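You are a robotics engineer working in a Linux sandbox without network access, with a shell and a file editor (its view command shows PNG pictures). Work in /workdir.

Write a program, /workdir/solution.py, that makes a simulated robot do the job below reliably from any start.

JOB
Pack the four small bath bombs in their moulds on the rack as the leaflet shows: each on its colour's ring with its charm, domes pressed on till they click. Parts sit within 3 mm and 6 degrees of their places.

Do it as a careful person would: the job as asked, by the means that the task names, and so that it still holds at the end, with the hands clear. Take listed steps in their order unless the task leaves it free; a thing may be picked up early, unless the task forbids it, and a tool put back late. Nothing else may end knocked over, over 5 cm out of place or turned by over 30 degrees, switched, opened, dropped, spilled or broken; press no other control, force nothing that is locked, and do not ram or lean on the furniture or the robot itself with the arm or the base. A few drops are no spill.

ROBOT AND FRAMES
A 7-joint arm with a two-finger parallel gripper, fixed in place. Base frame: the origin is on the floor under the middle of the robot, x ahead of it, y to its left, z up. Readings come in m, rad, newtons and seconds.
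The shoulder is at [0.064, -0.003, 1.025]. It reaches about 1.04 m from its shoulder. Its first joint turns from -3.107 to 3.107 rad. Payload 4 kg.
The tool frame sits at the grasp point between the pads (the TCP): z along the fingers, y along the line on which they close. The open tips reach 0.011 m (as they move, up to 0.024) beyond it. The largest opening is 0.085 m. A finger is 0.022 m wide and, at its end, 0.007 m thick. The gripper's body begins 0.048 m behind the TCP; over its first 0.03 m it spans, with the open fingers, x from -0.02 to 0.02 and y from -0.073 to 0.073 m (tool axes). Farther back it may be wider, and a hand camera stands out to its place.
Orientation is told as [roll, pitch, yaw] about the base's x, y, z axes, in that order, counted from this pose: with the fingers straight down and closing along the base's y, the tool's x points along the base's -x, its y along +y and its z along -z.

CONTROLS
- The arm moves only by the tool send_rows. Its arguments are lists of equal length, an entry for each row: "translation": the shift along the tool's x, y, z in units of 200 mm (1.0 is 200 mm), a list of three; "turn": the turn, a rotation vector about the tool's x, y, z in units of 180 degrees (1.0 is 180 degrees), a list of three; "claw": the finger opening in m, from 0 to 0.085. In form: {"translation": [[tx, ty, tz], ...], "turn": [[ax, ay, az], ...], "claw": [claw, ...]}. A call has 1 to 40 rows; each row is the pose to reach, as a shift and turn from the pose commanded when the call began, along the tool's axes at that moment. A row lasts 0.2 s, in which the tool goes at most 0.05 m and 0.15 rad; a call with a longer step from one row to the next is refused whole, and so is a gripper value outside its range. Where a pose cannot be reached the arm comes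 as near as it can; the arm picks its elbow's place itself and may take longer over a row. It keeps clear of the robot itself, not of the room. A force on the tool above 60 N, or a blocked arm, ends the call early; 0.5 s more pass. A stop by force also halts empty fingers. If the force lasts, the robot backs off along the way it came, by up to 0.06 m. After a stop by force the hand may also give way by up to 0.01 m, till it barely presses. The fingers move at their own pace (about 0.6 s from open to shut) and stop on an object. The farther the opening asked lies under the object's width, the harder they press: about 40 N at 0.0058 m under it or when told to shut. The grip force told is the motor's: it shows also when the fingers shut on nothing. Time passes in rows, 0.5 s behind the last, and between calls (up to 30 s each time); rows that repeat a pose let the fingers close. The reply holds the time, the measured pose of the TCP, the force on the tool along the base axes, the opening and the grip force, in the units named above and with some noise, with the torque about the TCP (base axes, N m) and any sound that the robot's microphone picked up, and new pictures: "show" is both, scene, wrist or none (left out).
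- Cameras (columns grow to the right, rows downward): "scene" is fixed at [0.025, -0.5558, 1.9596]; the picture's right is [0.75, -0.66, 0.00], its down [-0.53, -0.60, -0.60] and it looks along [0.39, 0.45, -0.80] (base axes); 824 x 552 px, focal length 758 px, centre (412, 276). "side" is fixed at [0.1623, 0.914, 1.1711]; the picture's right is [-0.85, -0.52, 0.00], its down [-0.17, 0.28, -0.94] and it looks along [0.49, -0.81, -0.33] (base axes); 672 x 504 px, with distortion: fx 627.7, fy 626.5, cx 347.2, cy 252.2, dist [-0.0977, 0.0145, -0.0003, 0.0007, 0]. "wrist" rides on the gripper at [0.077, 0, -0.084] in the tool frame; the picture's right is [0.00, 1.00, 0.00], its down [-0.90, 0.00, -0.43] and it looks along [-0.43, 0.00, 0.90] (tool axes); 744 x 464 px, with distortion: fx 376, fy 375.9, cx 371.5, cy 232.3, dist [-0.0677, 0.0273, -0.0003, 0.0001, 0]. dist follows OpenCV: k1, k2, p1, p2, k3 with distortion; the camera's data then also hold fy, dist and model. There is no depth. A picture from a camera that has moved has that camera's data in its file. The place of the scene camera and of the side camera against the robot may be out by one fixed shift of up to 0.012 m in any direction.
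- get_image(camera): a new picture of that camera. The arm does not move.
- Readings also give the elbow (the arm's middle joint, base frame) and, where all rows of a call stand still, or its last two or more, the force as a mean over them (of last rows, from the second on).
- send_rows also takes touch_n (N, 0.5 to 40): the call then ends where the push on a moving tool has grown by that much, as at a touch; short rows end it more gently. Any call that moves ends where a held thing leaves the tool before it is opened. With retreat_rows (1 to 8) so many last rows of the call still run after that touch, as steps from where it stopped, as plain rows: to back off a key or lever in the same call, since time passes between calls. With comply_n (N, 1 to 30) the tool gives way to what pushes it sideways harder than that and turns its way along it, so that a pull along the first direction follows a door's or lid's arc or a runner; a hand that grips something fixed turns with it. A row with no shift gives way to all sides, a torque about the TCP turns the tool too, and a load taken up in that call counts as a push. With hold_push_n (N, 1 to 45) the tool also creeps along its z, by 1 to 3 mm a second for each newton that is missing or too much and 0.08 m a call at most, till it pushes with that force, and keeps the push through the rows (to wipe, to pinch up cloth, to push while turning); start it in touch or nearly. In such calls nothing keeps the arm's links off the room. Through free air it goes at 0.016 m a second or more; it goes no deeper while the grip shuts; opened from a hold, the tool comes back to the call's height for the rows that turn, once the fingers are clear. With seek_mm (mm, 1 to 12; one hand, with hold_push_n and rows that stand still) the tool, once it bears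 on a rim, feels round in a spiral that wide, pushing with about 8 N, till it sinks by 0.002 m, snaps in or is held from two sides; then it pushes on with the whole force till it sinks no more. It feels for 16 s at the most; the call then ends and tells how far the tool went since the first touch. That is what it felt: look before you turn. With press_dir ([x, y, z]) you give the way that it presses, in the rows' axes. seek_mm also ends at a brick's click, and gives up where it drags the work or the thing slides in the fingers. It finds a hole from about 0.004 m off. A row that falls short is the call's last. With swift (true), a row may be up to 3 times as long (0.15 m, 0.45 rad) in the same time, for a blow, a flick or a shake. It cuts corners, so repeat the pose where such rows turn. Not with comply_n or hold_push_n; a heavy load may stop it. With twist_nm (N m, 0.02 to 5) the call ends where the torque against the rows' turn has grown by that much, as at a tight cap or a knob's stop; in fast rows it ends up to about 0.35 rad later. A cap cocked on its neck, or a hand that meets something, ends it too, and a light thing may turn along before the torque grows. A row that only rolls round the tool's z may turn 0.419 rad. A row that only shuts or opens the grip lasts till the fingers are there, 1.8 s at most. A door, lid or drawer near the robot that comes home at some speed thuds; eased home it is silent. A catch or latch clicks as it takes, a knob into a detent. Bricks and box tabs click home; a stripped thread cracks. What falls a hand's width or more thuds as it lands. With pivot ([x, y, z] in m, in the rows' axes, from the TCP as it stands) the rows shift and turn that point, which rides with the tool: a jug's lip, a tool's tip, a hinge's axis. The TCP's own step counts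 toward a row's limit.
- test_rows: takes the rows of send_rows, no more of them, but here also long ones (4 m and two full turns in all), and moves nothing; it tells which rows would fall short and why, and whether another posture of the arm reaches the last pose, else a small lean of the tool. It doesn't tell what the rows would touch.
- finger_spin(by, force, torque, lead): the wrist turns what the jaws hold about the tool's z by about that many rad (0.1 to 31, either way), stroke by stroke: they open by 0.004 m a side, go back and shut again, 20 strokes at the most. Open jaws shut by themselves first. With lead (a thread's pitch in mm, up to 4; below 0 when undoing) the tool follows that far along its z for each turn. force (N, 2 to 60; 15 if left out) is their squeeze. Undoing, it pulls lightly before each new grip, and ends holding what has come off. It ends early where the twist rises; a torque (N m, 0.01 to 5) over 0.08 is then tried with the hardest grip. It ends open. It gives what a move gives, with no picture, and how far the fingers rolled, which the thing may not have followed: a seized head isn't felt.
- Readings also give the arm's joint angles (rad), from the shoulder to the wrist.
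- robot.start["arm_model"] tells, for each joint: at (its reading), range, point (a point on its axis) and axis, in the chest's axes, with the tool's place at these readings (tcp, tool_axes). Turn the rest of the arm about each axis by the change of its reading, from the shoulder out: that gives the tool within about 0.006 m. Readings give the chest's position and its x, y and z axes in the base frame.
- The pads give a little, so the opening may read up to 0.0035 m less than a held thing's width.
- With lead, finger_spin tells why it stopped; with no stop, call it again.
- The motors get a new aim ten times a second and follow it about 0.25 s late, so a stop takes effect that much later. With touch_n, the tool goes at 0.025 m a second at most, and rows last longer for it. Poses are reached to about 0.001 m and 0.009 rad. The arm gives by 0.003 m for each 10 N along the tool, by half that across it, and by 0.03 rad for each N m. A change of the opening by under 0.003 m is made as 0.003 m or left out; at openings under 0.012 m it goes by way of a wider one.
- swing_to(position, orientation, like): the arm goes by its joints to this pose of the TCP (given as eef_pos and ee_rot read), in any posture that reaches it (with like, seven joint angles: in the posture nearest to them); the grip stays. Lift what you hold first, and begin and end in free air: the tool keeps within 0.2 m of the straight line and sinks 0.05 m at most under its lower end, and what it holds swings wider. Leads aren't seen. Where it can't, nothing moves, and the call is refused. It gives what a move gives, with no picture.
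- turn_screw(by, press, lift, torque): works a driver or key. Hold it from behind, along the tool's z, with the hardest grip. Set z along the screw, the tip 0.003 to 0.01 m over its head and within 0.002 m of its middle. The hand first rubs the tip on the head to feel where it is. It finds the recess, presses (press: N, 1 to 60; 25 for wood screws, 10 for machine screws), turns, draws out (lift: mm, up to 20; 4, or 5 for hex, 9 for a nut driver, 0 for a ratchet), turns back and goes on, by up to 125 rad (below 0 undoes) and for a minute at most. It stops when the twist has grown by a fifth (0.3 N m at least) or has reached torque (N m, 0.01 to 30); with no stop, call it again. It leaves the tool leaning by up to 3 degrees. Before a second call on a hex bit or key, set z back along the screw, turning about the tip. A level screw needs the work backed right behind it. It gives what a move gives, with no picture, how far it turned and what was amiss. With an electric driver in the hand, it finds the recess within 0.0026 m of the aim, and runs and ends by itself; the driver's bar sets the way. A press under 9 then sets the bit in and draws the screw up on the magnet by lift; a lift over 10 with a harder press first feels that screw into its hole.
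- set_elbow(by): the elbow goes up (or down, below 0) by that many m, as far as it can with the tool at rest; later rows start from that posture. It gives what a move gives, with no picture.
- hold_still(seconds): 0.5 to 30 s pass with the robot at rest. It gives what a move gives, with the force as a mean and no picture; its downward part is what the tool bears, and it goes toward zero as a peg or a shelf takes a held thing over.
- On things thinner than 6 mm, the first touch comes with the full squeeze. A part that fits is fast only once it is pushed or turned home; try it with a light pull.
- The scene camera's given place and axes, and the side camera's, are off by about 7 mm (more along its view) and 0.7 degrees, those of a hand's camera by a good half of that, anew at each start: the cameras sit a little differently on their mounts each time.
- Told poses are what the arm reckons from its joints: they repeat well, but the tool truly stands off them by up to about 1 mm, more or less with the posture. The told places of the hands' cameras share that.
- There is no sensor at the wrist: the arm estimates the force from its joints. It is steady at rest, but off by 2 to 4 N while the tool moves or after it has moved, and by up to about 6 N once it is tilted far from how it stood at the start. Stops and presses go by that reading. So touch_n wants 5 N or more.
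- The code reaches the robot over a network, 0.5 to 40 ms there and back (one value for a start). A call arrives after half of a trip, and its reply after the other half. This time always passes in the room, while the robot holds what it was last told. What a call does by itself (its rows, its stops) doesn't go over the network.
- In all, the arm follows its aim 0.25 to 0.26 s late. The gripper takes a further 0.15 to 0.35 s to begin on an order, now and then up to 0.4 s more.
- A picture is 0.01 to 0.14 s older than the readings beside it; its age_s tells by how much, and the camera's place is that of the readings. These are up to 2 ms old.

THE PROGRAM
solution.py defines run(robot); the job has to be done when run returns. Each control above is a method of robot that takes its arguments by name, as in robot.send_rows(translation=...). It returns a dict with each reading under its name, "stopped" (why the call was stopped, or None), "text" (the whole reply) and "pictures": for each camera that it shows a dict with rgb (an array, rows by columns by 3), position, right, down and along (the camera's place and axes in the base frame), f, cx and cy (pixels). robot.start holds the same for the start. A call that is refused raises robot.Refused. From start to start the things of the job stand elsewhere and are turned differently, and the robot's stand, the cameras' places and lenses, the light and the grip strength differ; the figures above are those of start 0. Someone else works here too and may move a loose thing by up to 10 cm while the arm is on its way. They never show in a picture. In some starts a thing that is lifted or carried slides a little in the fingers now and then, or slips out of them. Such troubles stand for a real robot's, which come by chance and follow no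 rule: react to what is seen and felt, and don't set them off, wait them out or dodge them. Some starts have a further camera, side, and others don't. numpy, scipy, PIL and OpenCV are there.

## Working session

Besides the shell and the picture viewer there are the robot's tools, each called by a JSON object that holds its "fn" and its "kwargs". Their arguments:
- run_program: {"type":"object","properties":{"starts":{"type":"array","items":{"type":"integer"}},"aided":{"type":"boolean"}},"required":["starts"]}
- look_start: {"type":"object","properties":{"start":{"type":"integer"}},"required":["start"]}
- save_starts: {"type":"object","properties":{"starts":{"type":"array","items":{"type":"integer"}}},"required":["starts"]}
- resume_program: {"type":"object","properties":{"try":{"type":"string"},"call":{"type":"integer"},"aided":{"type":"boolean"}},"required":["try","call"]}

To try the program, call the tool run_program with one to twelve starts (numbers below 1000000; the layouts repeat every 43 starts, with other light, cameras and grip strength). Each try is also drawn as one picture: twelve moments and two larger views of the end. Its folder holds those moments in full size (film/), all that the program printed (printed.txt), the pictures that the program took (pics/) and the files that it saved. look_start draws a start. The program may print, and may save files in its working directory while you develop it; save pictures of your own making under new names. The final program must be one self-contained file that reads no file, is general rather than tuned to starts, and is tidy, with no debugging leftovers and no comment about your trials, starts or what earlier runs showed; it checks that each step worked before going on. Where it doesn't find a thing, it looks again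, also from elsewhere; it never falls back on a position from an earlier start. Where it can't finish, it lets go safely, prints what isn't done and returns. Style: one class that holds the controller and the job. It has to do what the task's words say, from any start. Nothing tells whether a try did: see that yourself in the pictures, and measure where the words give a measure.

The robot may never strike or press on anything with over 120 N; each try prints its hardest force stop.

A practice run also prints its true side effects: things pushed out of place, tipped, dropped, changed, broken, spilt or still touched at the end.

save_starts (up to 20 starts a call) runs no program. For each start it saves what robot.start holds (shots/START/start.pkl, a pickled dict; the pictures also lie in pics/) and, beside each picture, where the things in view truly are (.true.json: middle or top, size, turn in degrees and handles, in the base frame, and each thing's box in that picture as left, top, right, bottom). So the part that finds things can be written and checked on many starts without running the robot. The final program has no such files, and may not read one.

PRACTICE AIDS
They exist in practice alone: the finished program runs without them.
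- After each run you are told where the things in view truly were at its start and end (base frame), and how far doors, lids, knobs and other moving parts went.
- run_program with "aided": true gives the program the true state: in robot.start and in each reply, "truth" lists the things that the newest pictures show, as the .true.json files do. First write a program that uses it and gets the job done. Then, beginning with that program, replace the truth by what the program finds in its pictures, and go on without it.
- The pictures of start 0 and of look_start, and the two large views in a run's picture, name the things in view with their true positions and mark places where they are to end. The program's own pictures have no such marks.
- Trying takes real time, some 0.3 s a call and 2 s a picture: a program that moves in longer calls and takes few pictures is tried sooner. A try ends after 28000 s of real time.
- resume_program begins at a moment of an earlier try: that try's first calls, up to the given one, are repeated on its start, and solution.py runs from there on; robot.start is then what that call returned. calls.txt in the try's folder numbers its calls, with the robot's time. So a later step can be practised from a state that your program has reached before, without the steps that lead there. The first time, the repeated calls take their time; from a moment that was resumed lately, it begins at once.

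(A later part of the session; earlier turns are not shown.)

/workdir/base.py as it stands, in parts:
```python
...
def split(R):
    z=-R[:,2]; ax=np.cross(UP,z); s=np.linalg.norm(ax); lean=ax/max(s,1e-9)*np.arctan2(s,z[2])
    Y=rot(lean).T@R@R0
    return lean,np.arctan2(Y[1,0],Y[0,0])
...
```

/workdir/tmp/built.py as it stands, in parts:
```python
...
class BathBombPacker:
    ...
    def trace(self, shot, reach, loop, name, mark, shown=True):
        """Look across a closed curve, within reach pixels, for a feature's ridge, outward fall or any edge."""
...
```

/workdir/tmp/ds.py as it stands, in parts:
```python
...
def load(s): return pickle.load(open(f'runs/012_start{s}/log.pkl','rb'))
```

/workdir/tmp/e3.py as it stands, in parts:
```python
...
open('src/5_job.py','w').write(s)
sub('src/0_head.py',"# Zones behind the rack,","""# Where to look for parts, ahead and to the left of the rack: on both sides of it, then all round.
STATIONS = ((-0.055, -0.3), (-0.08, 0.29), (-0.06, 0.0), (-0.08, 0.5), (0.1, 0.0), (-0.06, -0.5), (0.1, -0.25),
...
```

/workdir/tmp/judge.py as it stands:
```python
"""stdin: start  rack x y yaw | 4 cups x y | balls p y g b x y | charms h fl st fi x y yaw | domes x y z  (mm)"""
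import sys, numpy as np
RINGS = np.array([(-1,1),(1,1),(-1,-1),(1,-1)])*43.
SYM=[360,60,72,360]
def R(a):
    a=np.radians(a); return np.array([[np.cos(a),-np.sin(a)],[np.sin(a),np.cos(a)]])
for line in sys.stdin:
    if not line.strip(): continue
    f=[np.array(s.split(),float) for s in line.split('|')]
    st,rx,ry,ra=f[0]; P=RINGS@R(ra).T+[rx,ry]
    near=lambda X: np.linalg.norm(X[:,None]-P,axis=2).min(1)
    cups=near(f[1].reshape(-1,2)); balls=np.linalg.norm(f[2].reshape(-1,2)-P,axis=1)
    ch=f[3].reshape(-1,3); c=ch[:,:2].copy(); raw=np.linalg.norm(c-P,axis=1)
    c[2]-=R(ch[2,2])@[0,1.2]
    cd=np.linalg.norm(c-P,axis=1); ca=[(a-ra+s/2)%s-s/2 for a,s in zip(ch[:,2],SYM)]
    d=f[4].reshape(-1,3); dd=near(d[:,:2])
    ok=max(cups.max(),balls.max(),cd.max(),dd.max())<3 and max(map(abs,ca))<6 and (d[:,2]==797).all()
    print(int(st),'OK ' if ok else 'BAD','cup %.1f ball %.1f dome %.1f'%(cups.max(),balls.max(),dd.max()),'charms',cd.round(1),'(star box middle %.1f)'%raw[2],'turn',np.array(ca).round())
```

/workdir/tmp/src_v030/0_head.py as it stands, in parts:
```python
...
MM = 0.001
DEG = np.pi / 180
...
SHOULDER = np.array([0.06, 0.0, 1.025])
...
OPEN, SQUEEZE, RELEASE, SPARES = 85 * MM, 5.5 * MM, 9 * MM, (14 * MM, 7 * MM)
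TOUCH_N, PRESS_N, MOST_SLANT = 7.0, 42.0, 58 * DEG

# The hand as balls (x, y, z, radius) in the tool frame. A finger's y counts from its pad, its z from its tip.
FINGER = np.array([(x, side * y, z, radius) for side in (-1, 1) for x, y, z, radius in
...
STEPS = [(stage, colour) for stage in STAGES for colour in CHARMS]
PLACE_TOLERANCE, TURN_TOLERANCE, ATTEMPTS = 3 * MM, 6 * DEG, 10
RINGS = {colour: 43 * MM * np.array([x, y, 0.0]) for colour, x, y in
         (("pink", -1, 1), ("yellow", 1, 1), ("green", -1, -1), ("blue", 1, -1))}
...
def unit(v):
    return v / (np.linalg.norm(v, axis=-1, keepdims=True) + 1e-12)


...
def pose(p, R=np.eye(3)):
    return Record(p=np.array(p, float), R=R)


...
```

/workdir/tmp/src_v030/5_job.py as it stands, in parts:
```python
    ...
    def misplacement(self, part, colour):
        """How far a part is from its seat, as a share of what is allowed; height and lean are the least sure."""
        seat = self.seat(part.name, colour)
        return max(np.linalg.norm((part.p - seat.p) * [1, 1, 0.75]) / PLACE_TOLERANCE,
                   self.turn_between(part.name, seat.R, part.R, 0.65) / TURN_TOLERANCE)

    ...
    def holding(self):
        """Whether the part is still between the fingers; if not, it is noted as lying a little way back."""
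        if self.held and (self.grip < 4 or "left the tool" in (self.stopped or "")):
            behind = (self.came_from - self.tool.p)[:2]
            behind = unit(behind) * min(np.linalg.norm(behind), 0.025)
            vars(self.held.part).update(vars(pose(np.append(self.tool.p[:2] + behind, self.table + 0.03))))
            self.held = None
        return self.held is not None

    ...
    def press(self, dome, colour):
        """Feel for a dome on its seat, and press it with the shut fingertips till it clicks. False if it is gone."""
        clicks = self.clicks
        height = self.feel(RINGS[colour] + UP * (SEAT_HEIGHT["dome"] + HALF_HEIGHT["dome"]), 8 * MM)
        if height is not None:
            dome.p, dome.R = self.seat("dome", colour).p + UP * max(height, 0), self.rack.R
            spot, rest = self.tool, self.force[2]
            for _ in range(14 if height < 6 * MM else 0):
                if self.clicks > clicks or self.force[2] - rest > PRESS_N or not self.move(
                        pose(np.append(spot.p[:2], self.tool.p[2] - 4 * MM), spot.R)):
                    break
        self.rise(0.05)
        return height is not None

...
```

```bash
cd /workdir && cat > tmp/ser.py <<'EOF'
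import sys,pickle,numpy as np
d,ch,col=sys.argv[1:4]
log=pickle.load(open(f'runs/{d}/log.pkl','rb')); L=open(f'runs/{d}/trace.txt').read().splitlines()
k=[int(l.split()[0]) for l in L if 'REVIEW charm' in l][0]
prev=None;out=[]
for i,(n,kw,r) in enumerate(log):
    if i<k or not r.get('truth'): continue
    T=r['truth']; c=[t for t in T if ch in t['name']]; b=[t for t in T if col+' bath' in t['name']]
    if not c or not b: continue
    cup=min((t for t in T if 'cup' in t['name']),key=lambda t:np.linalg.norm(np.subtract(t['centre'],b[0]['centre'])))
    s=f"charm {c[0]['centre']} {c[0]['yaw']} ball {b[0]['centre']} {b[0]['yaw']} cup {cup['centre']} {cup['yaw']}"
    if s!=prev: out.append((i,s))
    prev=s
out+=[(int(l.split()[0]),l[9:90]) for l in L if int(l.split()[0])>=k and any(w in l for w in ('BRING','press','set down'))]
for i,s in sorted(out,key=lambda x:x[0]): print(i,s)
EOF
python -m tmp.ser 032_start233 fish blue; python -m tmp.ser 026_start107 star green; sed -n '/BRING dome blue/,$p' runs/032_start233/trace.txt | cut -c1-170
```

```text
369 charm [0.598, -0.095, 0.806] -90.0 ball [0.598, -0.095, 0.782] 105.0 cup [0.598, -0.095, 0.765] 179.0
377  BRING dome pink
392    set down True [0.5,0.2,2.3]
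403    press True 1
403  BRING dome yellow
416    set down True [0.5,-0.3,1.8]
427    press True 1
427  BRING dome green
442    set down True [-0.0,-0.1,2.5]
452    press True 1
452  BRING dome blue
463 charm [0.599, -0.096, 0.806] -90.0 ball [0.599, -0.096, 0.782] 105.0 cup [0.599, -0.096, 0.765] 179.0
464 charm [0.6, -0.096, 0.806] -90.0 ball [0.599, -0.096, 0.782] 105.0 cup [0.599, -0.096, 0.765] 179.0
464    set down True [0.3,-0.3,3.9]
465 charm [0.6, -0.097, 0.806] -90.0 ball [0.599, -0.096, 0.782] 106.0 cup [0.599, -0.096, 0.765] 179.0
471 charm [0.6, -0.097, 0.806] -90.0 ball [0.6, -0.096, 0.782] 106.0 cup [0.599, -0.096, 0.765] 179.0
472 charm [0.6, -0.097, 0.806] -90.0 ball [0.6, -0.096, 0.782] 106.0 cup [0.599, -0.095, 0.765] 179.0
473 charm [0.6, -0.097, 0.806] -90.0 ball [0.6, -0.096, 0.782] 105.0 cup [0.599, -0.095, 0.765] 179.0
474    press True 1
195 charm [0.624, -0.008, 0.806] -16.0 ball [0.624, -0.009, 0.782] 107.0 cup [0.623, -0.009, 0.765] -179.0
197  BRING dome yellow
207    set down True [-0.0,-0.7,-1.3]
217    press True 1
217  BRING dome pink
227    set down True [0.5,-0.2,2.8]
237    press True 1
237  BRING dome blue
245    set down True [0.3,-0.4,-0.4]
255    press True 1
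255  BRING dome green
263 charm [0.626, -0.008, 0.806] -15.0 ball [0.625, -0.009, 0.782] 108.0 cup [0.624, -0.01, 0.765] -179.0
263    set down True [0.6,-0.1,-0.6]
264 charm [0.625, -0.009, 0.806] -15.0 ball [0.625, -0.01, 0.782] 108.0 cup [0.624, -0.01, 0.765] -179.0
268 charm [0.626, -0.009, 0.806] -15.0 ball [0.625, -0.01, 0.782] 108.0 cup [0.624, -0.01, 0.765] -179.0
271 charm [0.626, -0.009, 0.806] -15.0 ball [0.625, -0.009, 0.782] 108.0 cup [0.624, -0.01, 0.765] -179.0
272    press True 1
452  1015 BRING dome blue
456  1024   inspect True 2 dome [656.4,-470.6,767.9] t0.3 | err [-28.6,-373.6,-29.1] t0 support=0.94 agreement=0.95 sure=1.00 n0
456  1024   plan cost 1.3 w 58.0 spare 14.0 lean 15->15 seated True lift 0.0 cpu 0.1
458  1034     guarded free [-0.3,0.9,0.2] [-2.1 -1.5  2.1]
459  1035   at grasp True [-0.3,0.2,-0.2] support=0.97 agreement=0.97 sure=1.00 n0 dome [656.4,-470.6,767.9] t0.3 | err [-28.6,-373.6,-29.1] t0
460  1036     claw 52.5 55.6 17.6
462  1043   in hand [0.0,0.0,0.0] 0.0 none dome [599.1,-94.8,856.8] t0.1 | err [-1.9,-85.8,59.8] t0
463  1046     guarded free [-0.1,-0.1,-0.1] [-1.2 -0.8  1.6]
464  1048     guarded TOUCH [0.3,-0.3,5.3] [-1.  -1.4  2.7]
464  1048   set down True [0.3,-0.3,3.9]
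465  1049     claw 67.0 66.8 0.1
469  1057     guarded free [-0.0,0.4,-0.9] [-1.4  1.8 -0.9]
470  1059     guarded TOUCH [-0.0,-0.1,8.2] [-0.8  0.5  1.8]
470  1059   feel 0.2 [-0.1,-0.1,0.2] lean 0 [-0.8  0.5  1.8]
472  1061     guarded free [1.0,0.0,3.8] [-3.2  0.6 13.8]
473  1062      heard: snap
473  1062     guarded free [0.5,-0.1,2.9] [-3.6  1.3 18.3]
474  1063   press True 1
474  1063   home
478  1078     claw 85.0 85.2 0.0
```

```bash
cd /workdir; for d in runs/*/; do if [ -f $d/trace.txt ] && ! grep -q "TEST DROP" $d/trace.txt; then grep -H "! lost" $d/trace.txt | cut -c6-90; elif [ ! -f $d/trace.txt ]; then grep -H "! lost\|left the tool" $d/printed.txt | cut -c6-110; fi; done; ls runs | wc -l
```

```text
011_start1//printed.txt:  ! lift [0.611 0.323 0.87 ] 0.0408 ['stopped in row 3: the held thing left the t
011_start2//printed.txt:  ! lift [0.662 0.297 0.87 ] 0.04 ['stopped in row 3: the held thing left the too
017_start15//printed.txt:180   495   ! stopped stopped in row 1: the held thing left the tool; the comman
017_start15//printed.txt:180   495   ! lost fish [596.9,173.6,784.1]
017_start15//printed.txt:180   495   ! stopped stopped in row 1: the held thing left the tool; the comman
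017_start15//printed.txt:180   495   ! lost fish [596.9,173.6,784.1]
017_start17//printed.txt:114   341   ! stopped stopped in row 5: the held thing left the tool; the comman
017_start17//printed.txt:114   341   ! lost green ball [561.3,142.5,810.2]
017_start17//printed.txt:114   341   ! stopped stopped in row 5: the held thing left the tool; the comman
017_start17//printed.txt:114   341   ! lost green ball [561.3,142.5,810.2]
017_start26//printed.txt: 47   146   ! stopped stopped in row 17: the held thing left the tool; the comma
017_start26//printed.txt: 47   146   ! lost cup [660.0,43.0,822.8]
017_start26//printed.txt:195   562   ! stopped stopped in row 3: the held thing left the tool; the comman
017_start26//printed.txt:195   562   ! lost fish [627.0,225.3,797.0]
017_start26//printed.txt: 47   146   ! stopped stopped in row 17: the held thing left the tool; the comma
017_start26//printed.txt: 47   146   ! lost cup [660.0,43.0,822.8]
017_start26//printed.txt:195   562   ! stopped stopped in row 3: the held thing left the tool; the comman
017_start26//printed.txt:195   562   ! lost fish [627.0,225.3,797.0]
019_start12//printed.txt: 46   137   ! lost cup [552.3,-160.9,822.9]
019_start12//printed.txt: 46   137   ! lost cup [552.3,-160.9,822.9]
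019_start16//printed.txt: 22    86   ! lost cup [643.5,-88.6,811.4]
019_start16//printed.txt: 69   225   ! lost cup [618.2,-87.0,820.6]
019_start16//printed.txt: 77   247   ! lost cup [523.0,-233.8,809.9]
019_start16//printed.txt: 22    86   ! lost cup [643.5,-88.6,811.4]
019_start16//printed.txt: 69   225   ! lost cup [618.2,-87.0,820.6]
019_start16//printed.txt: 77   247   ! lost cup [523.0,-233.8,809.9]
019_start4//printed.txt: 34   121   ! lost cup [551.1,-96.3,822.6]
019_start4//printed.txt: 56   191   ! lost cup [495.7,-147.7,817.5]
019_start4//printed.txt: 62   210   ! lost cup [502.7,-95.7,822.0]
019_start4//printed.txt: 70   243   ! lost cup [429.2,-113.6,815.8]
019_start4//printed.txt: 34   121   ! lost cup [551.1,-96.3,822.6]
019_start4//printed.txt: 56   191   ! lost cup [495.7,-147.7,817.5]
019_start4//printed.txt: 62   210   ! lost cup [502.7,-95.7,822.0]
019_start4//printed.txt: 70   243   ! lost cup [429.2,-113.6,815.8]
019_start7//printed.txt: 50   145   ! lost cup [618.1,-43.0,819.5]
019_start7//printed.txt: 58   178   ! lost cup [616.7,-69.1,817.3]
019_start7//printed.txt: 78   233   ! lost cup [614.6,-127.1,818.3]
019_start7//printed.txt: 50   145   ! lost cup [618.1,-43.0,819.5]
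019_start7//printed.txt: 58   178   ! lost cup [616.7,-69.1,817.3]
019_start7//printed.txt: 78   233   ! lost cup [614.6,-127.1,818.3]
020_start20//printed.txt:113   322   ! lost blue ball [613.6,85.5,865.9]
020_start20//printed.txt:134   388   ! lost blue ball [618.3,-44.7,855.1]
020_start20//printed.txt:175   504   ! lost star [592.4,142.4,839.1]
020_start20//printed.txt:113   322   ! lost blue ball [613.6,85.5,865.9]
020_start20//printed.txt:134   388   ! lost blue ball [618.3,-44.7,855.1]
020_start20//printed.txt:175   504   ! lost star [592.4,142.4,839.1]
020_start21//printed.txt: 85   251   ! lost pink ball [709.5,-7.0,857.4]
020_start21//printed.txt:222   628   ! lost dome [708.2,-7.3,895.2]
020_start21//printed.txt: 85   251   ! lost pink ball [709.5,-7.0,857.4]
020_start21//printed.txt:222   628   ! lost dome [708.2,-7.3,895.2]
020_start23//printed.txt: 39   134   ! lost cup [552.2,-78.3,822.5]
020_start23//printed.txt:161   538   ! lost heart [563.8,17.5,851.9]
020_start23//printed.txt:228   747   ! lost star [461.6,157.7,827.4]
020_start23//printed.txt:253   845   ! lost star [499.4,14.5,855.2]
020_start23//printed.txt: 39   134   ! lost cup [552.2,-78.3,822.5]
020_start23//printed.txt:161   538   ! lost heart [563.8,17.5,851.9]
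020_start23//printed.txt:228   747   ! lost star [461.6,157.7,827.4]
020_start23//printed.txt:253   845   ! lost star [499.4,14.5,855.2]
020_start24//printed.txt:115   340   ! lost green ball [556.0,15.3,824.4]
020_start24//printed.txt:122   363   ! lost green ball [553.0,59.5,828.5]
020_start24//printed.txt:132   404   ! lost green ball [529.9,83.9,831.2]
020_start24//printed.txt:166   537   ! lost green ball [545.1,82.3,834.5]
020_start24//printed.txt:302   967   ! lost dome [643.8,-102.3,894.3]
020_start24//printed.txt:115   340   ! lost green ball [556.0,15.3,824.4]
020_start24//printed.txt:122   363   ! lost green ball [553.0,59.5,828.5]
020_start24//printed.txt:132   404   ! lost green ball [529.9,83.9,831.2]
020_start24//printed.txt:166   537   ! lost green ball [545.1,82.3,834.5]
024_start108//printed.txt:120   377   ! stopped stopped in row 5: the held thing left the tool; the comma
024_start108//printed.txt:120   377   ! lost blue ball [499.2,420.2,868.3]
024_start108//printed.txt:120   377   ! stopped stopped in row 5: the held thing left the tool; the comma
024_start108//printed.txt:120   377   ! lost blue ball [499.2,420.2,868.3]
025_start121//trace.txt:121   349   ! lost blue ball [660.8,353.2,868.5]
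026_start112//trace.txt:170   489   ! lost fish [628.0,225.5,795.3]
026_start112//trace.txt:212   596   ! lost fish [652.4,151.8,796.8]
026_start112//trace.txt:224   637   ! lost fish [596.9,24.3,844.6]
026_start119//trace.txt:125   375   ! lost blue ball [664.3,344.2,867.5]
026_start119//trace.txt:162   478   ! lost blue ball [665.1,1.7,850.0]
027_start101//trace.txt:184   534   ! lost fish [561.7,120.8,796.7]
029_start83//trace.txt:145   318   ! lost yellow ball [558.5,338.4,866.0]
132grep: runs/004_start5//printed.txt: No such file or directory
```

```bash
cd /workdir && python - <<'EOF'
import re,glob,numpy as np,pickle
RINGS = dict(pink=(-1,1),yellow=(1,1),green=(-1,-1),blue=(1,-1)); CH=dict(pink='heart',yellow='flower',green='star',blue='fish')
def R(a):
    a=np.radians(a); return np.array([[np.cos(a),-np.sin(a)],[np.sin(a),np.cos(a)]])
A=[]
for d in sorted(sum((glob.glob(f'runs/{p}_*') for p in '025 026 027 029 032'.split()),[])):
    try: L=open(d+'/trace.txt').read().splitlines()
    except: continue
    log=pickle.load(open(d+'/log.pkl','rb'))
    def off(k,col):
        T=[r['truth'] for _,_,r in log[:k+1] if r.get('truth') and any('rack' in t['name'] for t in r['truth']) and any(CH[col] in t['name'] for t in r['truth'])][-1]
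        rack=[t for t in T if 'rack' in t['name']][0]; P=np.array(rack['centre'][:2])+R(rack['yaw'])@np.array(RINGS[col])*.043
        o=[]
        for w in ('cup',col+' bath',CH[col]):
            t=min((t for t in T if w in t['name']),key=lambda t:np.linalg.norm(t['centre'][:2]-P))
            o.append((t['centre'][:2]-P-(R(t['yaw'])@[0,.0012] if w=='star' else 0))*1e3)
        return o
    col=None
    for l in L:
        k=int(l.split()[0]); m=re.search(r'BRING dome (\w+)',l)
        if m: col=m[1]; ks=[k]
        elif col and 'set down True' in l: ks+= [k,k+2]
        elif col and 'press True 1' in l and len(ks)==3:
            try: A.append([off(j,col) for j in ks+[k]])
            except ValueError: pass
            col=None
A=np.array(A); A=A[(abs(A)<5).all((1,2,3))]; print(A.shape)
for i,n in enumerate(('before','set down','released','pressed')): print(n,'mean',A[:,i].mean(0).round(2).tolist(),'sd',A[:,i].std(0).round(2).tolist())
EOF
```

```text
(132, 4, 3, 2)
before mean [[0.18, -0.09], [0.19, -0.05], [0.2, 0.03]] sd [[0.56, 0.48], [0.66, 0.61], [0.73, 0.67]]
set down mean [[0.08, -0.09], [0.18, 0.02], [0.16, 0.07]] sd [[0.54, 0.53], [0.73, 0.74], [0.8, 0.78]]
released mean [[0.08, -0.1], [0.15, -0.0], [0.2, -0.01]] sd [[0.54, 0.55], [0.69, 0.72], [0.78, 0.82]]
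pressed mean [[0.77, -0.05], [0.73, -0.01], [0.87, -0.01]] sd [[0.45, 0.47], [0.59, 0.71], [0.67, 0.73]]
```

```bash
cd /workdir && python - <<'EOF'
import re,glob,numpy as np,pickle
S={}
for d in sorted(sum((glob.glob(f'runs/{p}_*') for p in '026 027 029 032'.split()),[])):
    try: L=open(d+'/trace.txt').read().splitlines()
    except: continue
    log=pickle.load(open(d+'/log.pkl','rb')); k0=None
    for l in L:
        k=int(l.split()[0])
        if ' feel ' in l: k0=k
        if 'press True 1' in l:
            p0=np.array(log[k0][2]['eef_pos']); f0=log[k0][2]['ft_force'][2]; out=(p0-[.06,0,0])[:2]; out/=np.linalg.norm(out)
            for j in range(k0+1,k):
                r=log[j][2]; e=(np.array(r['eef_pos'])-p0)*1e3
                S.setdefault(j-k0,[]).append((e[:2]@out,e[1]*out[0]-e[0]*out[1],e[2],r['ft_force'][2]-f0,np.dot(r['ft_force'][:2],out)-np.dot(log[k0][2]['ft_force'][:2],out),np.linalg.norm(p0[:2]-[.06,0])))
for j,v in S.items(): v=np.array(v); print(j,len(v),v.mean(0).round(2),v.std(0).round(2),'corr reach',np.corrcoef(v[:,0],v[:,5])[0,1].round(2) if len(v)>3 else '')
EOF
```

```text
1 92 [ 0.23 -0.   -0.21  4.98 -0.59  0.59] [0.3  0.18 0.07 0.78 0.64 0.06] corr reach 0.1
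2 92 [ 0.56 -0.04 -0.39 10.66 -1.39  0.59] [0.27 0.19 0.12 1.6  0.6  0.06] corr reach -0.3
3 92 [ 0.74 -0.03 -0.88 15.64 -1.8   0.59] [0.34 0.27 0.46 1.95 0.9  0.06] corr reach 0.27
4 61 [ 0.52 -0.04 -1.49 19.   -2.37  0.63] [0.24 0.21 0.21 1.53 1.08 0.04] corr reach 0.05
5 2 [ 0.3   0.15 -1.7  19.2  -4.28  0.71] [0.11 0.07 0.2  0.9  0.25 0.  ] corr reach 
```

```bash
cd /workdir && python - <<'EOF'
from tmp.ed import sub
sub('src/0_head.py','TOUCH_N, PRESS_N, MOST_SLANT = 7.0, 42.0, 58 * DEG\n',
 'TOUCH_N, PRESS_N, MOST_SLANT = 7.0, 42.0, 58 * DEG\nPRESS_STEP, PRESS_DRIFT = 4 * MM, 0.6 * MM      # with each step of pressing, the arm gives way outward\n')
sub('src/0_head.py','PLACE_TOLERANCE, TURN_TOLERANCE, ATTEMPTS = 3 * MM, 6 * DEG, 10\n',
 'PLACE_TOLERANCE, TURN_TOLERANCE, ATTEMPTS = 3 * MM, 5 * DEG, 10     # a dome may add a degree to the turn\n')
sub('src/5_job.py','seat.R, part.R, 0.65) / TURN_TOLERANCE','seat.R, part.R, 0.55) / TURN_TOLERANCE')
sub('src/5_job.py','''            spot, rest = self.tool, self.force[2]
''','''            spot = pose(self.tool.p - PRESS_DRIFT * unit((self.tool.p - SHOULDER) * [1, 1, 0]), self.tool.R)
            rest = self.force[2]
''')
sub('src/5_job.py','self.tool.p[2] - 4 * MM), spot.R)','self.tool.p[2] - PRESS_STEP), spot.R)')
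sub('src/5_job.py','''            behind = (self.came_from - self.tool.p)[:2]
''','''            print(f"The {self.held.part.name} slipped out of the fingers.")
            behind = (self.came_from - self.tool.p)[:2]
''')
EOF
python -m tmp.mk dbg && python -m tmp.smoke 029_start53 60 | tail -3; rm -f trace.txt log.pkl; diff -r src tmp/src_v030 | grep '^<' | awk '{print length($0)-2}'
```

```text
1826 lines

packed 1 calls 61 pics 24 time 140.6

103
105
87
75
108
32
90
```

{"fn": "run_program", "kwargs": {"starts": [140,152,161,171], "aided": true}}

```text
start 140: the program ran to its end; ended at 1721 s after 876 calls; force stops 0; side effects: none; picture: runs/033_start140/film.png
truly, at the start (base frame, m): mould rack middle [0.561, 0.051, 0.749], turned -86.0 degrees; mould cup middle [0.469, -0.11, 0.758], turned -90.0 degrees; small pink bath ball middle [0.503, 0.285, 0.767], turned -89.0 degrees; red heart charm middle [0.418, 0.346, 0.755], turned -134.0 degrees; mould cup middle [0.469, -0.197, 0.758], turned -90.0 degrees; small yellow bath ball middle [0.501, 0.433, 0.767], turned -89.0 degrees; purple flower charm middle [0.437, 0.287, 0.756], turned -89.0 degrees; mould cup middle [0.469, -0.284, 0.758], turned -90.0 degrees; small green bath ball middle [0.505, 0.211, 0.767], turned -89.0 degrees; orange star charm middle [0.431, 0.455, 0.753], turned -112.0 degrees; mould cup middle [0.469, -0.371, 0.758], turned -90.0 degrees; small blue bath ball middle [0.502, 0.359, 0.767], turned -89.0 degrees; teal fish charm middle [0.423, 0.188, 0.752], turned -35.0 degrees; mould dome middle [0.555, -0.11, 0.769], turned -90.0 degrees; mould dome middle [0.555, -0.197, 0.769], turned -90.0 degrees; mould dome middle [0.555, -0.284, 0.769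], turned -90.0 degrees
truly, at the end (base frame, m): mould rack middle [0.561, 0.051, 0.749], turned -86.0 degrees; mould cup middle [0.608, 0.011, 0.765], turned -167.0 degrees; small pink bath ball middle [0.602, 0.097, 0.782], turned 35.0 degrees; red heart charm middle [0.601, 0.097, 0.806], turned -86.0 degrees; mould cup middle [0.602, 0.097, 0.765], turned -171.0 degrees; small yellow bath ball middle [0.607, 0.011, 0.782], turned 140.0 degrees; purple flower charm middle [0.607, 0.011, 0.806], turned -88.0 degrees; mould cup middle [0.522, 0.006, 0.765], turned -67.0 degrees; small green bath ball middle [0.516, 0.092, 0.782], turned 43.0 degrees; orange star charm middle [0.518, 0.092, 0.806], turned -85.0 degrees; mould cup middle [0.516, 0.091, 0.765], turned -88.0 degrees; small blue bath ball middle [0.521, 0.005, 0.782], turned 109.0 degrees; teal fish charm middle [0.521, 0.005, 0.806], turned -85.0 degrees; mould dome middle [0.608, 0.011, 0.797], turned 109.0 degrees; mould dome middle [0.602, 0.097, 0.797], turned -26.0 degrees; mould dome middle [0.522, 0.006, 0.797], turned 108.0 degrees
The cup slipped out of the fingers.
All four bath bombs are packed.
EVENTS
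 55   139   misplacement cup 1.12 [-0.5,0.8,4.3] 1.6
 69   165   misplacement cup 1.09 [0.2,0.3,4.3] 1.7
 83   192   misplacement cup 1.04 [0.2,0.5,4.1] 1.7
 88   202   ! stopped stopped in row 6: the held thing left the tool; the commanded pose is 
 88   202   ! lost cup [607.1,9.9,815.6]
 92   210   misplacement cup 1.06 [0.2,1.2,3.9] 1.7
102   230   set down False [1.7,2.6,5.7]
107   237   set down False [1.5,1.1,7.4]
111   244   set down False [0.0,1.4,6.9]
115   250   set down False [1.6,0.5,6.8]
120   257   set down False [2.3,1.5,7.8]
126   265   set down False [0.7,0.5,8.2]
131   275   set down False [-0.4,-0.5,4.2]
137   286   misplacement cup 3.15 [1.6,-0.4,7.6] 15.7
packed 16 calls 877 pics 249 time 1721.1

start 152: the program ran to its end; ended at 914 s after 406 calls; force stops 0; side effects: none; picture: runs/033_start152/film.png
truly, at the start (base frame, m): mould rack middle [0.536, -0.047, 0.749], turned -89.0 degrees; mould cup middle [0.469, -0.209, 0.758], turned -90.0 degrees; small pink bath ball middle [0.506, 0.171, 0.767], turned -89.0 degrees; red heart charm middle [0.438, 0.241, 0.756], turned -89.0 degrees; mould cup middle [0.469, -0.296, 0.758], turned -90.0 degrees; small yellow bath ball middle [0.503, 0.319, 0.767], turned -89.0 degrees; purple flower charm middle [0.44, 0.173, 0.756], turned -89.0 degrees; mould cup middle [0.467, -0.408, 0.758], turned 7.0 degrees; small green bath ball middle [0.507, 0.097, 0.767], turned -89.0 degrees; orange star charm middle [0.427, 0.345, 0.753], turned 170.0 degrees; mould cup middle [0.447, -0.493, 0.758], turned -155.0 degrees; small blue bath ball middle [0.504, 0.245, 0.767], turned -89.0 degrees; teal fish charm middle [0.424, 0.079, 0.754], turned -21.0 degrees; mould dome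 middle [0.555, -0.21, 0.769], turned -90.0 degrees; mould dome middle [0.555, -0.297, 0.769], turned -90.0 degrees; mould dome middle [0.555, -0.384, 0.769], turned -90.0 degrees
truly, at the end (base frame, m): mould rack middle [0.536, -0.047, 0.749], turned -89.0 degrees; mould cup middle [0.58, -0.089, 0.765], turned 180.0 degrees; small pink bath ball middle [0.577, -0.003, 0.782], turned 107.0 degrees; red heart charm middle [0.577, -0.003, 0.806], turned -90.0 degrees; mould cup middle [0.578, -0.003, 0.765], turned -180.0 degrees; small yellow bath ball middle [0.579, -0.089, 0.782], turned 107.0 degrees; purple flower charm middle [0.579, -0.09, 0.806], turned -90.0 degrees; mould cup middle [0.495, -0.09, 0.765], turned -112.0 degrees; small green bath ball middle [0.493, -0.003, 0.782], turned -84.0 degrees; orange star charm middle [0.494, -0.002, 0.806], turned -16.0 degrees; mould cup middle [0.493, -0.004, 0.765], turned 150.0 degrees; small blue bath ball middle [0.494, -0.09, 0.782], turned 32.0 degrees; teal fish charm middle [0.494, -0.09, 0.806], turned -88.0 degrees; mould dome middle [0.58, -0.089, 0.797], turned 151.0 degrees; mould dome middle [0.578, -0.003, 0.797], turned 63.0 degrees; mould dome middle [0.495, -0.09, 0.797], turned 43.0 degrees
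The green ball slipped out of the fingers.
All four bath bombs are packed.
EVENTS
181   429   ! stopped stopped in row 5: the held thing left the tool; the commanded pose is 
181   429   ! lost green ball [499.0,40.4,836.1]
271   628   misplacement fish 0.81 [-1.0,0.1,-0.4] 4.8
packed 16 calls 407 pics 126 time 914.3

start 161: the program ran to its end; ended at 851 s after 393 calls; force stops 0; side effects: none; picture: runs/033_start161/film.png
truly, at the start (base frame, m): mould rack middle [0.645, -0.006, 0.749], turned -89.0 degrees; mould cup middle [0.583, -0.164, 0.758], turned -89.0 degrees; small pink bath ball middle [0.611, 0.223, 0.767], turned -90.0 degrees; red heart charm middle [0.545, 0.294, 0.756], turned -90.0 degrees; mould cup middle [0.584, -0.251, 0.758], turned -89.0 degrees; small yellow bath ball middle [0.611, 0.371, 0.767], turned -90.0 degrees; purple flower charm middle [0.522, 0.198, 0.759], turned 82.0 degrees; mould cup middle [0.586, -0.338, 0.758], turned -89.0 degrees; small green bath ball middle [0.611, 0.149, 0.767], turned -90.0 degrees; orange star charm middle [0.532, 0.394, 0.753], turned -2.0 degrees; mould cup middle [0.568, -0.43, 0.758], turned -1.0 degrees; small blue bath ball middle [0.611, 0.297, 0.767], turned -90.0 degrees; teal fish charm middle [0.545, 0.158, 0.756], turned -90.0 degrees; mould dome middle [0.68, -0.157, 0.769], turned -87.0 degrees; mould dome middle [0.67, -0.249, 0.769], turned -89.0 degrees; mould dome middle [0.672, -0.336, 0.769], turned -89.0 degrees
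truly, at the end (base frame, m): mould rack middle [0.645, -0.006, 0.749], turned -89.0 degrees; mould cup middle [0.689, -0.049, 0.765], turned -177.0 degrees; small pink bath ball middle [0.688, 0.038, 0.782], turned 106.0 degrees; red heart charm middle [0.689, 0.038, 0.806], turned -90.0 degrees; mould cup middle [0.688, 0.038, 0.765], turned -178.0 degrees; small yellow bath ball middle [0.689, -0.049, 0.782], turned -149.0 degrees; purple flower charm middle [0.689, -0.049, 0.806], turned -150.0 degrees; mould cup middle [0.604, -0.05, 0.765], turned -178.0 degrees; small green bath ball middle [0.602, 0.037, 0.782], turned 105.0 degrees; orange star charm middle [0.601, 0.038, 0.806], turned 55.0 degrees; mould cup middle [0.602, 0.037, 0.765], turned -92.0 degrees; small blue bath ball middle [0.604, -0.05, 0.782], turned 30.0 degrees; teal fish charm middle [0.603, -0.051, 0.806], turned -85.0 degrees; mould dome middle [0.689, -0.049, 0.797], turned -55.0 degrees; mould dome middle [0.688, 0.038, 0.797], turned -60.0 degrees; mould dome middle [0.604, -0.05, 0.797], turned -14.0 degrees
All four bath bombs are packed.
EVENTS
191   427   misplacement pink ball 2.05 [3.4,3.9,-4.5] 7.1
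263   572 stock [585.8,260.5,739.4] tray [585.7,259.5,749.4]
287   624   misplacement flower 0.92 [-0.6,0.4,0.6] 8.2
291   631   misplacement fish 0.82 [-0.1,-1.6,-0.2] 4.9
packed 16 calls 394 pics 126 time 851.3

start 171: the program ran to its end; ended at 829 s after 374 calls; force stops 0; side effects: none; picture: runs/033_start171/film.png
truly, at the start (base frame, m): mould rack middle [0.605, -0.05, 0.749], turned -90.0 degrees; mould cup middle [0.534, -0.204, 0.758], turned -93.0 degrees; small pink bath ball middle [0.561, 0.173, 0.767], turned -90.0 degrees; red heart charm middle [0.492, 0.35, 0.755], turned 152.0 degrees; mould cup middle [0.529, -0.291, 0.758], turned -93.0 degrees; small yellow bath ball middle [0.561, 0.321, 0.767], turned -90.0 degrees; purple flower charm middle [0.476, 0.18, 0.759], turned 142.0 degrees; mould cup middle [0.498, -0.37, 0.758], turned -148.0 degrees; small green bath ball middle [0.561, 0.099, 0.767], turned -90.0 degrees; orange star charm middle [0.496, 0.312, 0.756], turned -90.0 degrees; mould cup middle [0.519, -0.465, 0.758], turned -93.0 degrees; small blue bath ball middle [0.561, 0.247, 0.767], turned -90.0 degrees; teal fish charm middle [0.495, 0.108, 0.756], turned -90.0 degrees; mould dome middle [0.62, -0.21, 0.769], turned -93.0 degrees; mould dome middle [0.63, -0.293, 0.769], turned 141.0 degrees; mould dome middle [0.61, -0.383, 0.769], turned -93.0 degrees
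truly, at the end (base frame, m): mould rack middle [0.605, -0.05, 0.749], turned -90.0 degrees; mould cup middle [0.648, -0.007, 0.765], turned 117.0 degrees; small pink bath ball middle [0.648, -0.006, 0.782], turned 30.0 degrees; red heart charm middle [0.647, -0.006, 0.806], turned -88.0 degrees; mould cup middle [0.648, -0.093, 0.765], turned 176.0 degrees; small yellow bath ball middle [0.649, -0.094, 0.782], turned 105.0 degrees; purple flower charm middle [0.649, -0.093, 0.806], turned 89.0 degrees; mould cup middle [0.562, -0.006, 0.765], turned 123.0 degrees; small green bath ball middle [0.562, -0.007, 0.782], turned 30.0 degrees; orange star charm middle [0.564, -0.007, 0.806], turned -89.0 degrees; mould cup middle [0.563, -0.093, 0.765], turned 177.0 degrees; small blue bath ball middle [0.563, -0.093, 0.782], turned 30.0 degrees; teal fish charm middle [0.563, -0.093, 0.806], turned -89.0 degrees; mould dome middle [0.648, -0.007, 0.797], turned 27.0 degrees; mould dome middle [0.648, -0.093, 0.797], turned 36.0 degrees; mould dome middle [0.562, -0.006, 0.797], turned -48.0 degrees
All four bath bombs are packed.
EVENTS
278   610   misplacement heart 0.74 [0.2,0.6,-0.2] 5.9
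packed 16 calls 375 pics 117 time 829.3
```

```bash
cd /workdir && sed -n 1,48p runs/033_start140/trace.txt | cut -c1-210; grep -n "BRING\|REVIEW\|FAILED\|mount\|feel" runs/033_start140/trace.txt | cut -c1-140 | sed -n 4,60p
```

```text
  0     0   home
  7    27   rack True [-2.1,5.1,0.0]
  9    30   rack True [0.2,-6.8,-0.0]
 11    34   rack True [-3.5,4.3,-0.0]
 13    38   rack True [-0.3,1.2,0.0]
 15    43   rack True [7.6,5.5,-0.0]
 17    46   rack True [-1.9,-0.5,0.0]
 19    51   rack True [8.4,-2.1,0.0]
 21    54   rack True [-3.4,-2.1,-0.0]
 21    54   mount 9 0.99 [4.7,2.7,-15.3,-2.7,-2.8,-0.3,-0.0,-0.4,0.4,-0.3,0.1,-0.4,-0.0]
 21    54   mount 9 0.99 [4.7,2.7,-15.3,-2.7,-2.8,-0.3,-0.0,-0.4,0.4,-0.3,0.1,-0.4,-0.0]
 24    62     guarded free [0.1,-0.0,0.2] [0.8 1.6 0.9]
 25    65     guarded TOUCH [0.3,-0.4,6.0] [0.6 0.1 1.1]
 25    65   feel -6.0 [0.3,-0.4,-6.0] lean 0 [0.6 0.1 1.1]
 25    65   mount 9 0.9 [4.5,0.5,-10.5,-3.0,-2.1,-1.1,-0.0,-0.5,0.6,1.0,1.5,-2.3,-0.1]
 26    68 rack [561.0,50.2,752.6] -86.2 table 734.6 mount [4.5,0.5,-10.5,-3.0,-2.1,-1.1,-0.0,-0.5,0.6,1.0,1.5,-2.3,-0.1] white [170.5 165.  154. ] leaflet [599.7,250.7,784.9]
 30    76 stock [506.0,-249.8,734.6] tray None
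 30    76       cup [467.4,-113.1,754.4] t3.0 | err [-1.6,-3.1,-3.6] t0
 30    76       cup [467.0,-199.3,754.9] t3.0 | err [-2.0,-2.3,-3.1] t0
 30    76       dome [553.6,-112.3,765.5] t1.5 | err [-1.4,-2.3,-3.5] t0
 30    76       dome [553.9,-372.4,765.5] t0.9 | err [-1.1,-88.4,-3.5] t0
 30    76       cup [467.3,-371.4,754.7] t2.0 | err [-1.7,-0.4,-3.3] t0
 30    76       cup [467.0,-284.9,754.9] t2.0 | err [-2.0,-0.9,-3.1] t0
 30    76       dome [553.3,-199.2,766.3] t1.0 | err [-1.7,-2.2,-2.7] t0
 30    76       dome [553.7,-285.5,765.6] t0.9 | err [-1.3,-1.5,-3.4] t0
 34    92 stock [481.0,340.2,734.6] tray [479.5,321.5,744.6]
 34    92       blue ball [504.0,359.3,764.1] t0.6 | err [2.0,0.3,-2.9] t0
 34    92       yellow ball [502.6,432.8,764.2] t0.9 | err [1.6,-0.2,-2.8] t0
 34    92       pink ball [505.1,286.2,764.0] t1.2 | err [2.1,1.2,-3.0] t0
 34    92       green ball [506.5,212.6,764.3] t0.7 | err [1.5,1.6,-2.7] t0
 34    92       flower [440.4,286.3,752.4] t14.1 y31 | err [3.4,-0.7,-3.6] t0 y-89
 34    92       fish [425.6,187.9,748.2] t6.2 y-30 | err [2.6,-0.1,-3.8] t0 y-35
 34    92       star [431.8,454.7,748.1] t37.1 y35 | err [0.8,-0.3,-4.9] t40 y-112
 34    92 BRING cup yellow
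 38   103   inspect True 2 cup [469.2,-111.5,753.6] t0.7 | err [0.2,-1.5,-4.4] t0 support=0.99 agreement=0.93 sure=1.00 n0
 38   103   plan cost 0.5 w 57.0 spare 14.0 lean 8->8 seated True lift 0.0 cpu 0.2
 40   109     guarded free [0.0,1.0,0.3] [ 0.  -0.1  0.3]
 41   110   at grasp True [-0.4,0.9,-1.0] support=0.84 agreement=0.82 sure=1.00 n0 cup [469.2,-111.5,753.6] t0.7 | err [0.2,-1.5,-4.4] t0
 42   111     claw 51.5 56.3 19.1
 45   122   in hand [0.0,-0.0,0.6] 0.0 support=0.83 agreement=0.80 sure=1.00 n0 cup [606.4,10.1,796.6] t0.1 | err [0.4,0.1,-5.4] t1
 46   124     guarded free [-0.5,-0.0,-0.0] [0.5 0.2 1.6]
 47   125     guarded free [0.5,-0.4,-0.0] [0.  1.  1.5]
 48   126     guarded free [0.3,-0.3,0.1] [0.5 0.5 0.8]
 49   128     guarded free [0.4,0.5,2.0] [-0.7  1.1  5.6]
 49   128   set down True [0.4,0.5,0.5]
 50   130     claw 66.0 66.9 0.0
 55   139   inspect True 2 cup [606.4,11.4,763.9] t1.6 | err [-0.6,0.4,-1.1] t0 support=1.00 agreement=0.60 sure=1.00 n0
 55   139   misplacement cup 1.12 [-0.5,0.8,4.3] 1.6
15: 25    65   mount 9 0.9 [4.5,0.5,-10.5,-3.0,-2.1,-1.1,-0.0,-0.5,0.6,1.0,1.5,-2.3,-0.1]
16: 26    68 rack [561.0,50.2,752.6] -86.2 table 734.6 mount [4.5,0.5,-10.5,-3.0,-2.1,-1.1,-0.0,-0.5,0.6,1.0,1.5,-2.3,-0.1] white [170.5 165
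34: 34    92 BRING cup yellow
222:238   457 BRING cup pink
353:384   713 BRING cup blue
430:471   862 BRING cup green
461:505   922 REVIEW cup
476:525   959 BRING ball yellow
493:545  1004 BRING ball pink
508:563  1049 BRING ball blue
525:583  1097 BRING ball green
550:613  1174 REVIEW ball
556:617  1182 BRING charm yellow
570:639  1232 BRING charm pink
613:697  1358 BRING charm blue
628:717  1408 BRING charm green
663:763  1501 REVIEW charm
672:771  1515 BRING dome yellow
688:791  1558   feel -0.5 [0.6,0.0,-0.5] lean 0 [0.9 1.4 2.8]
693:795  1562 BRING dome pink
707:814  1602   feel -0.7 [0.9,0.3,-0.7] lean 0 [1.9 2.  2.8]
714:819  1607 BRING dome blue
733:843  1658   feel -0.5 [1.1,-0.6,-0.5] lean 0 [0.  2.  2.9]
739:847  1662 BRING dome green
754:868  1708   feel -0.4 [0.8,0.2,-0.4] lean 0 [2.  1.  3.7]
```

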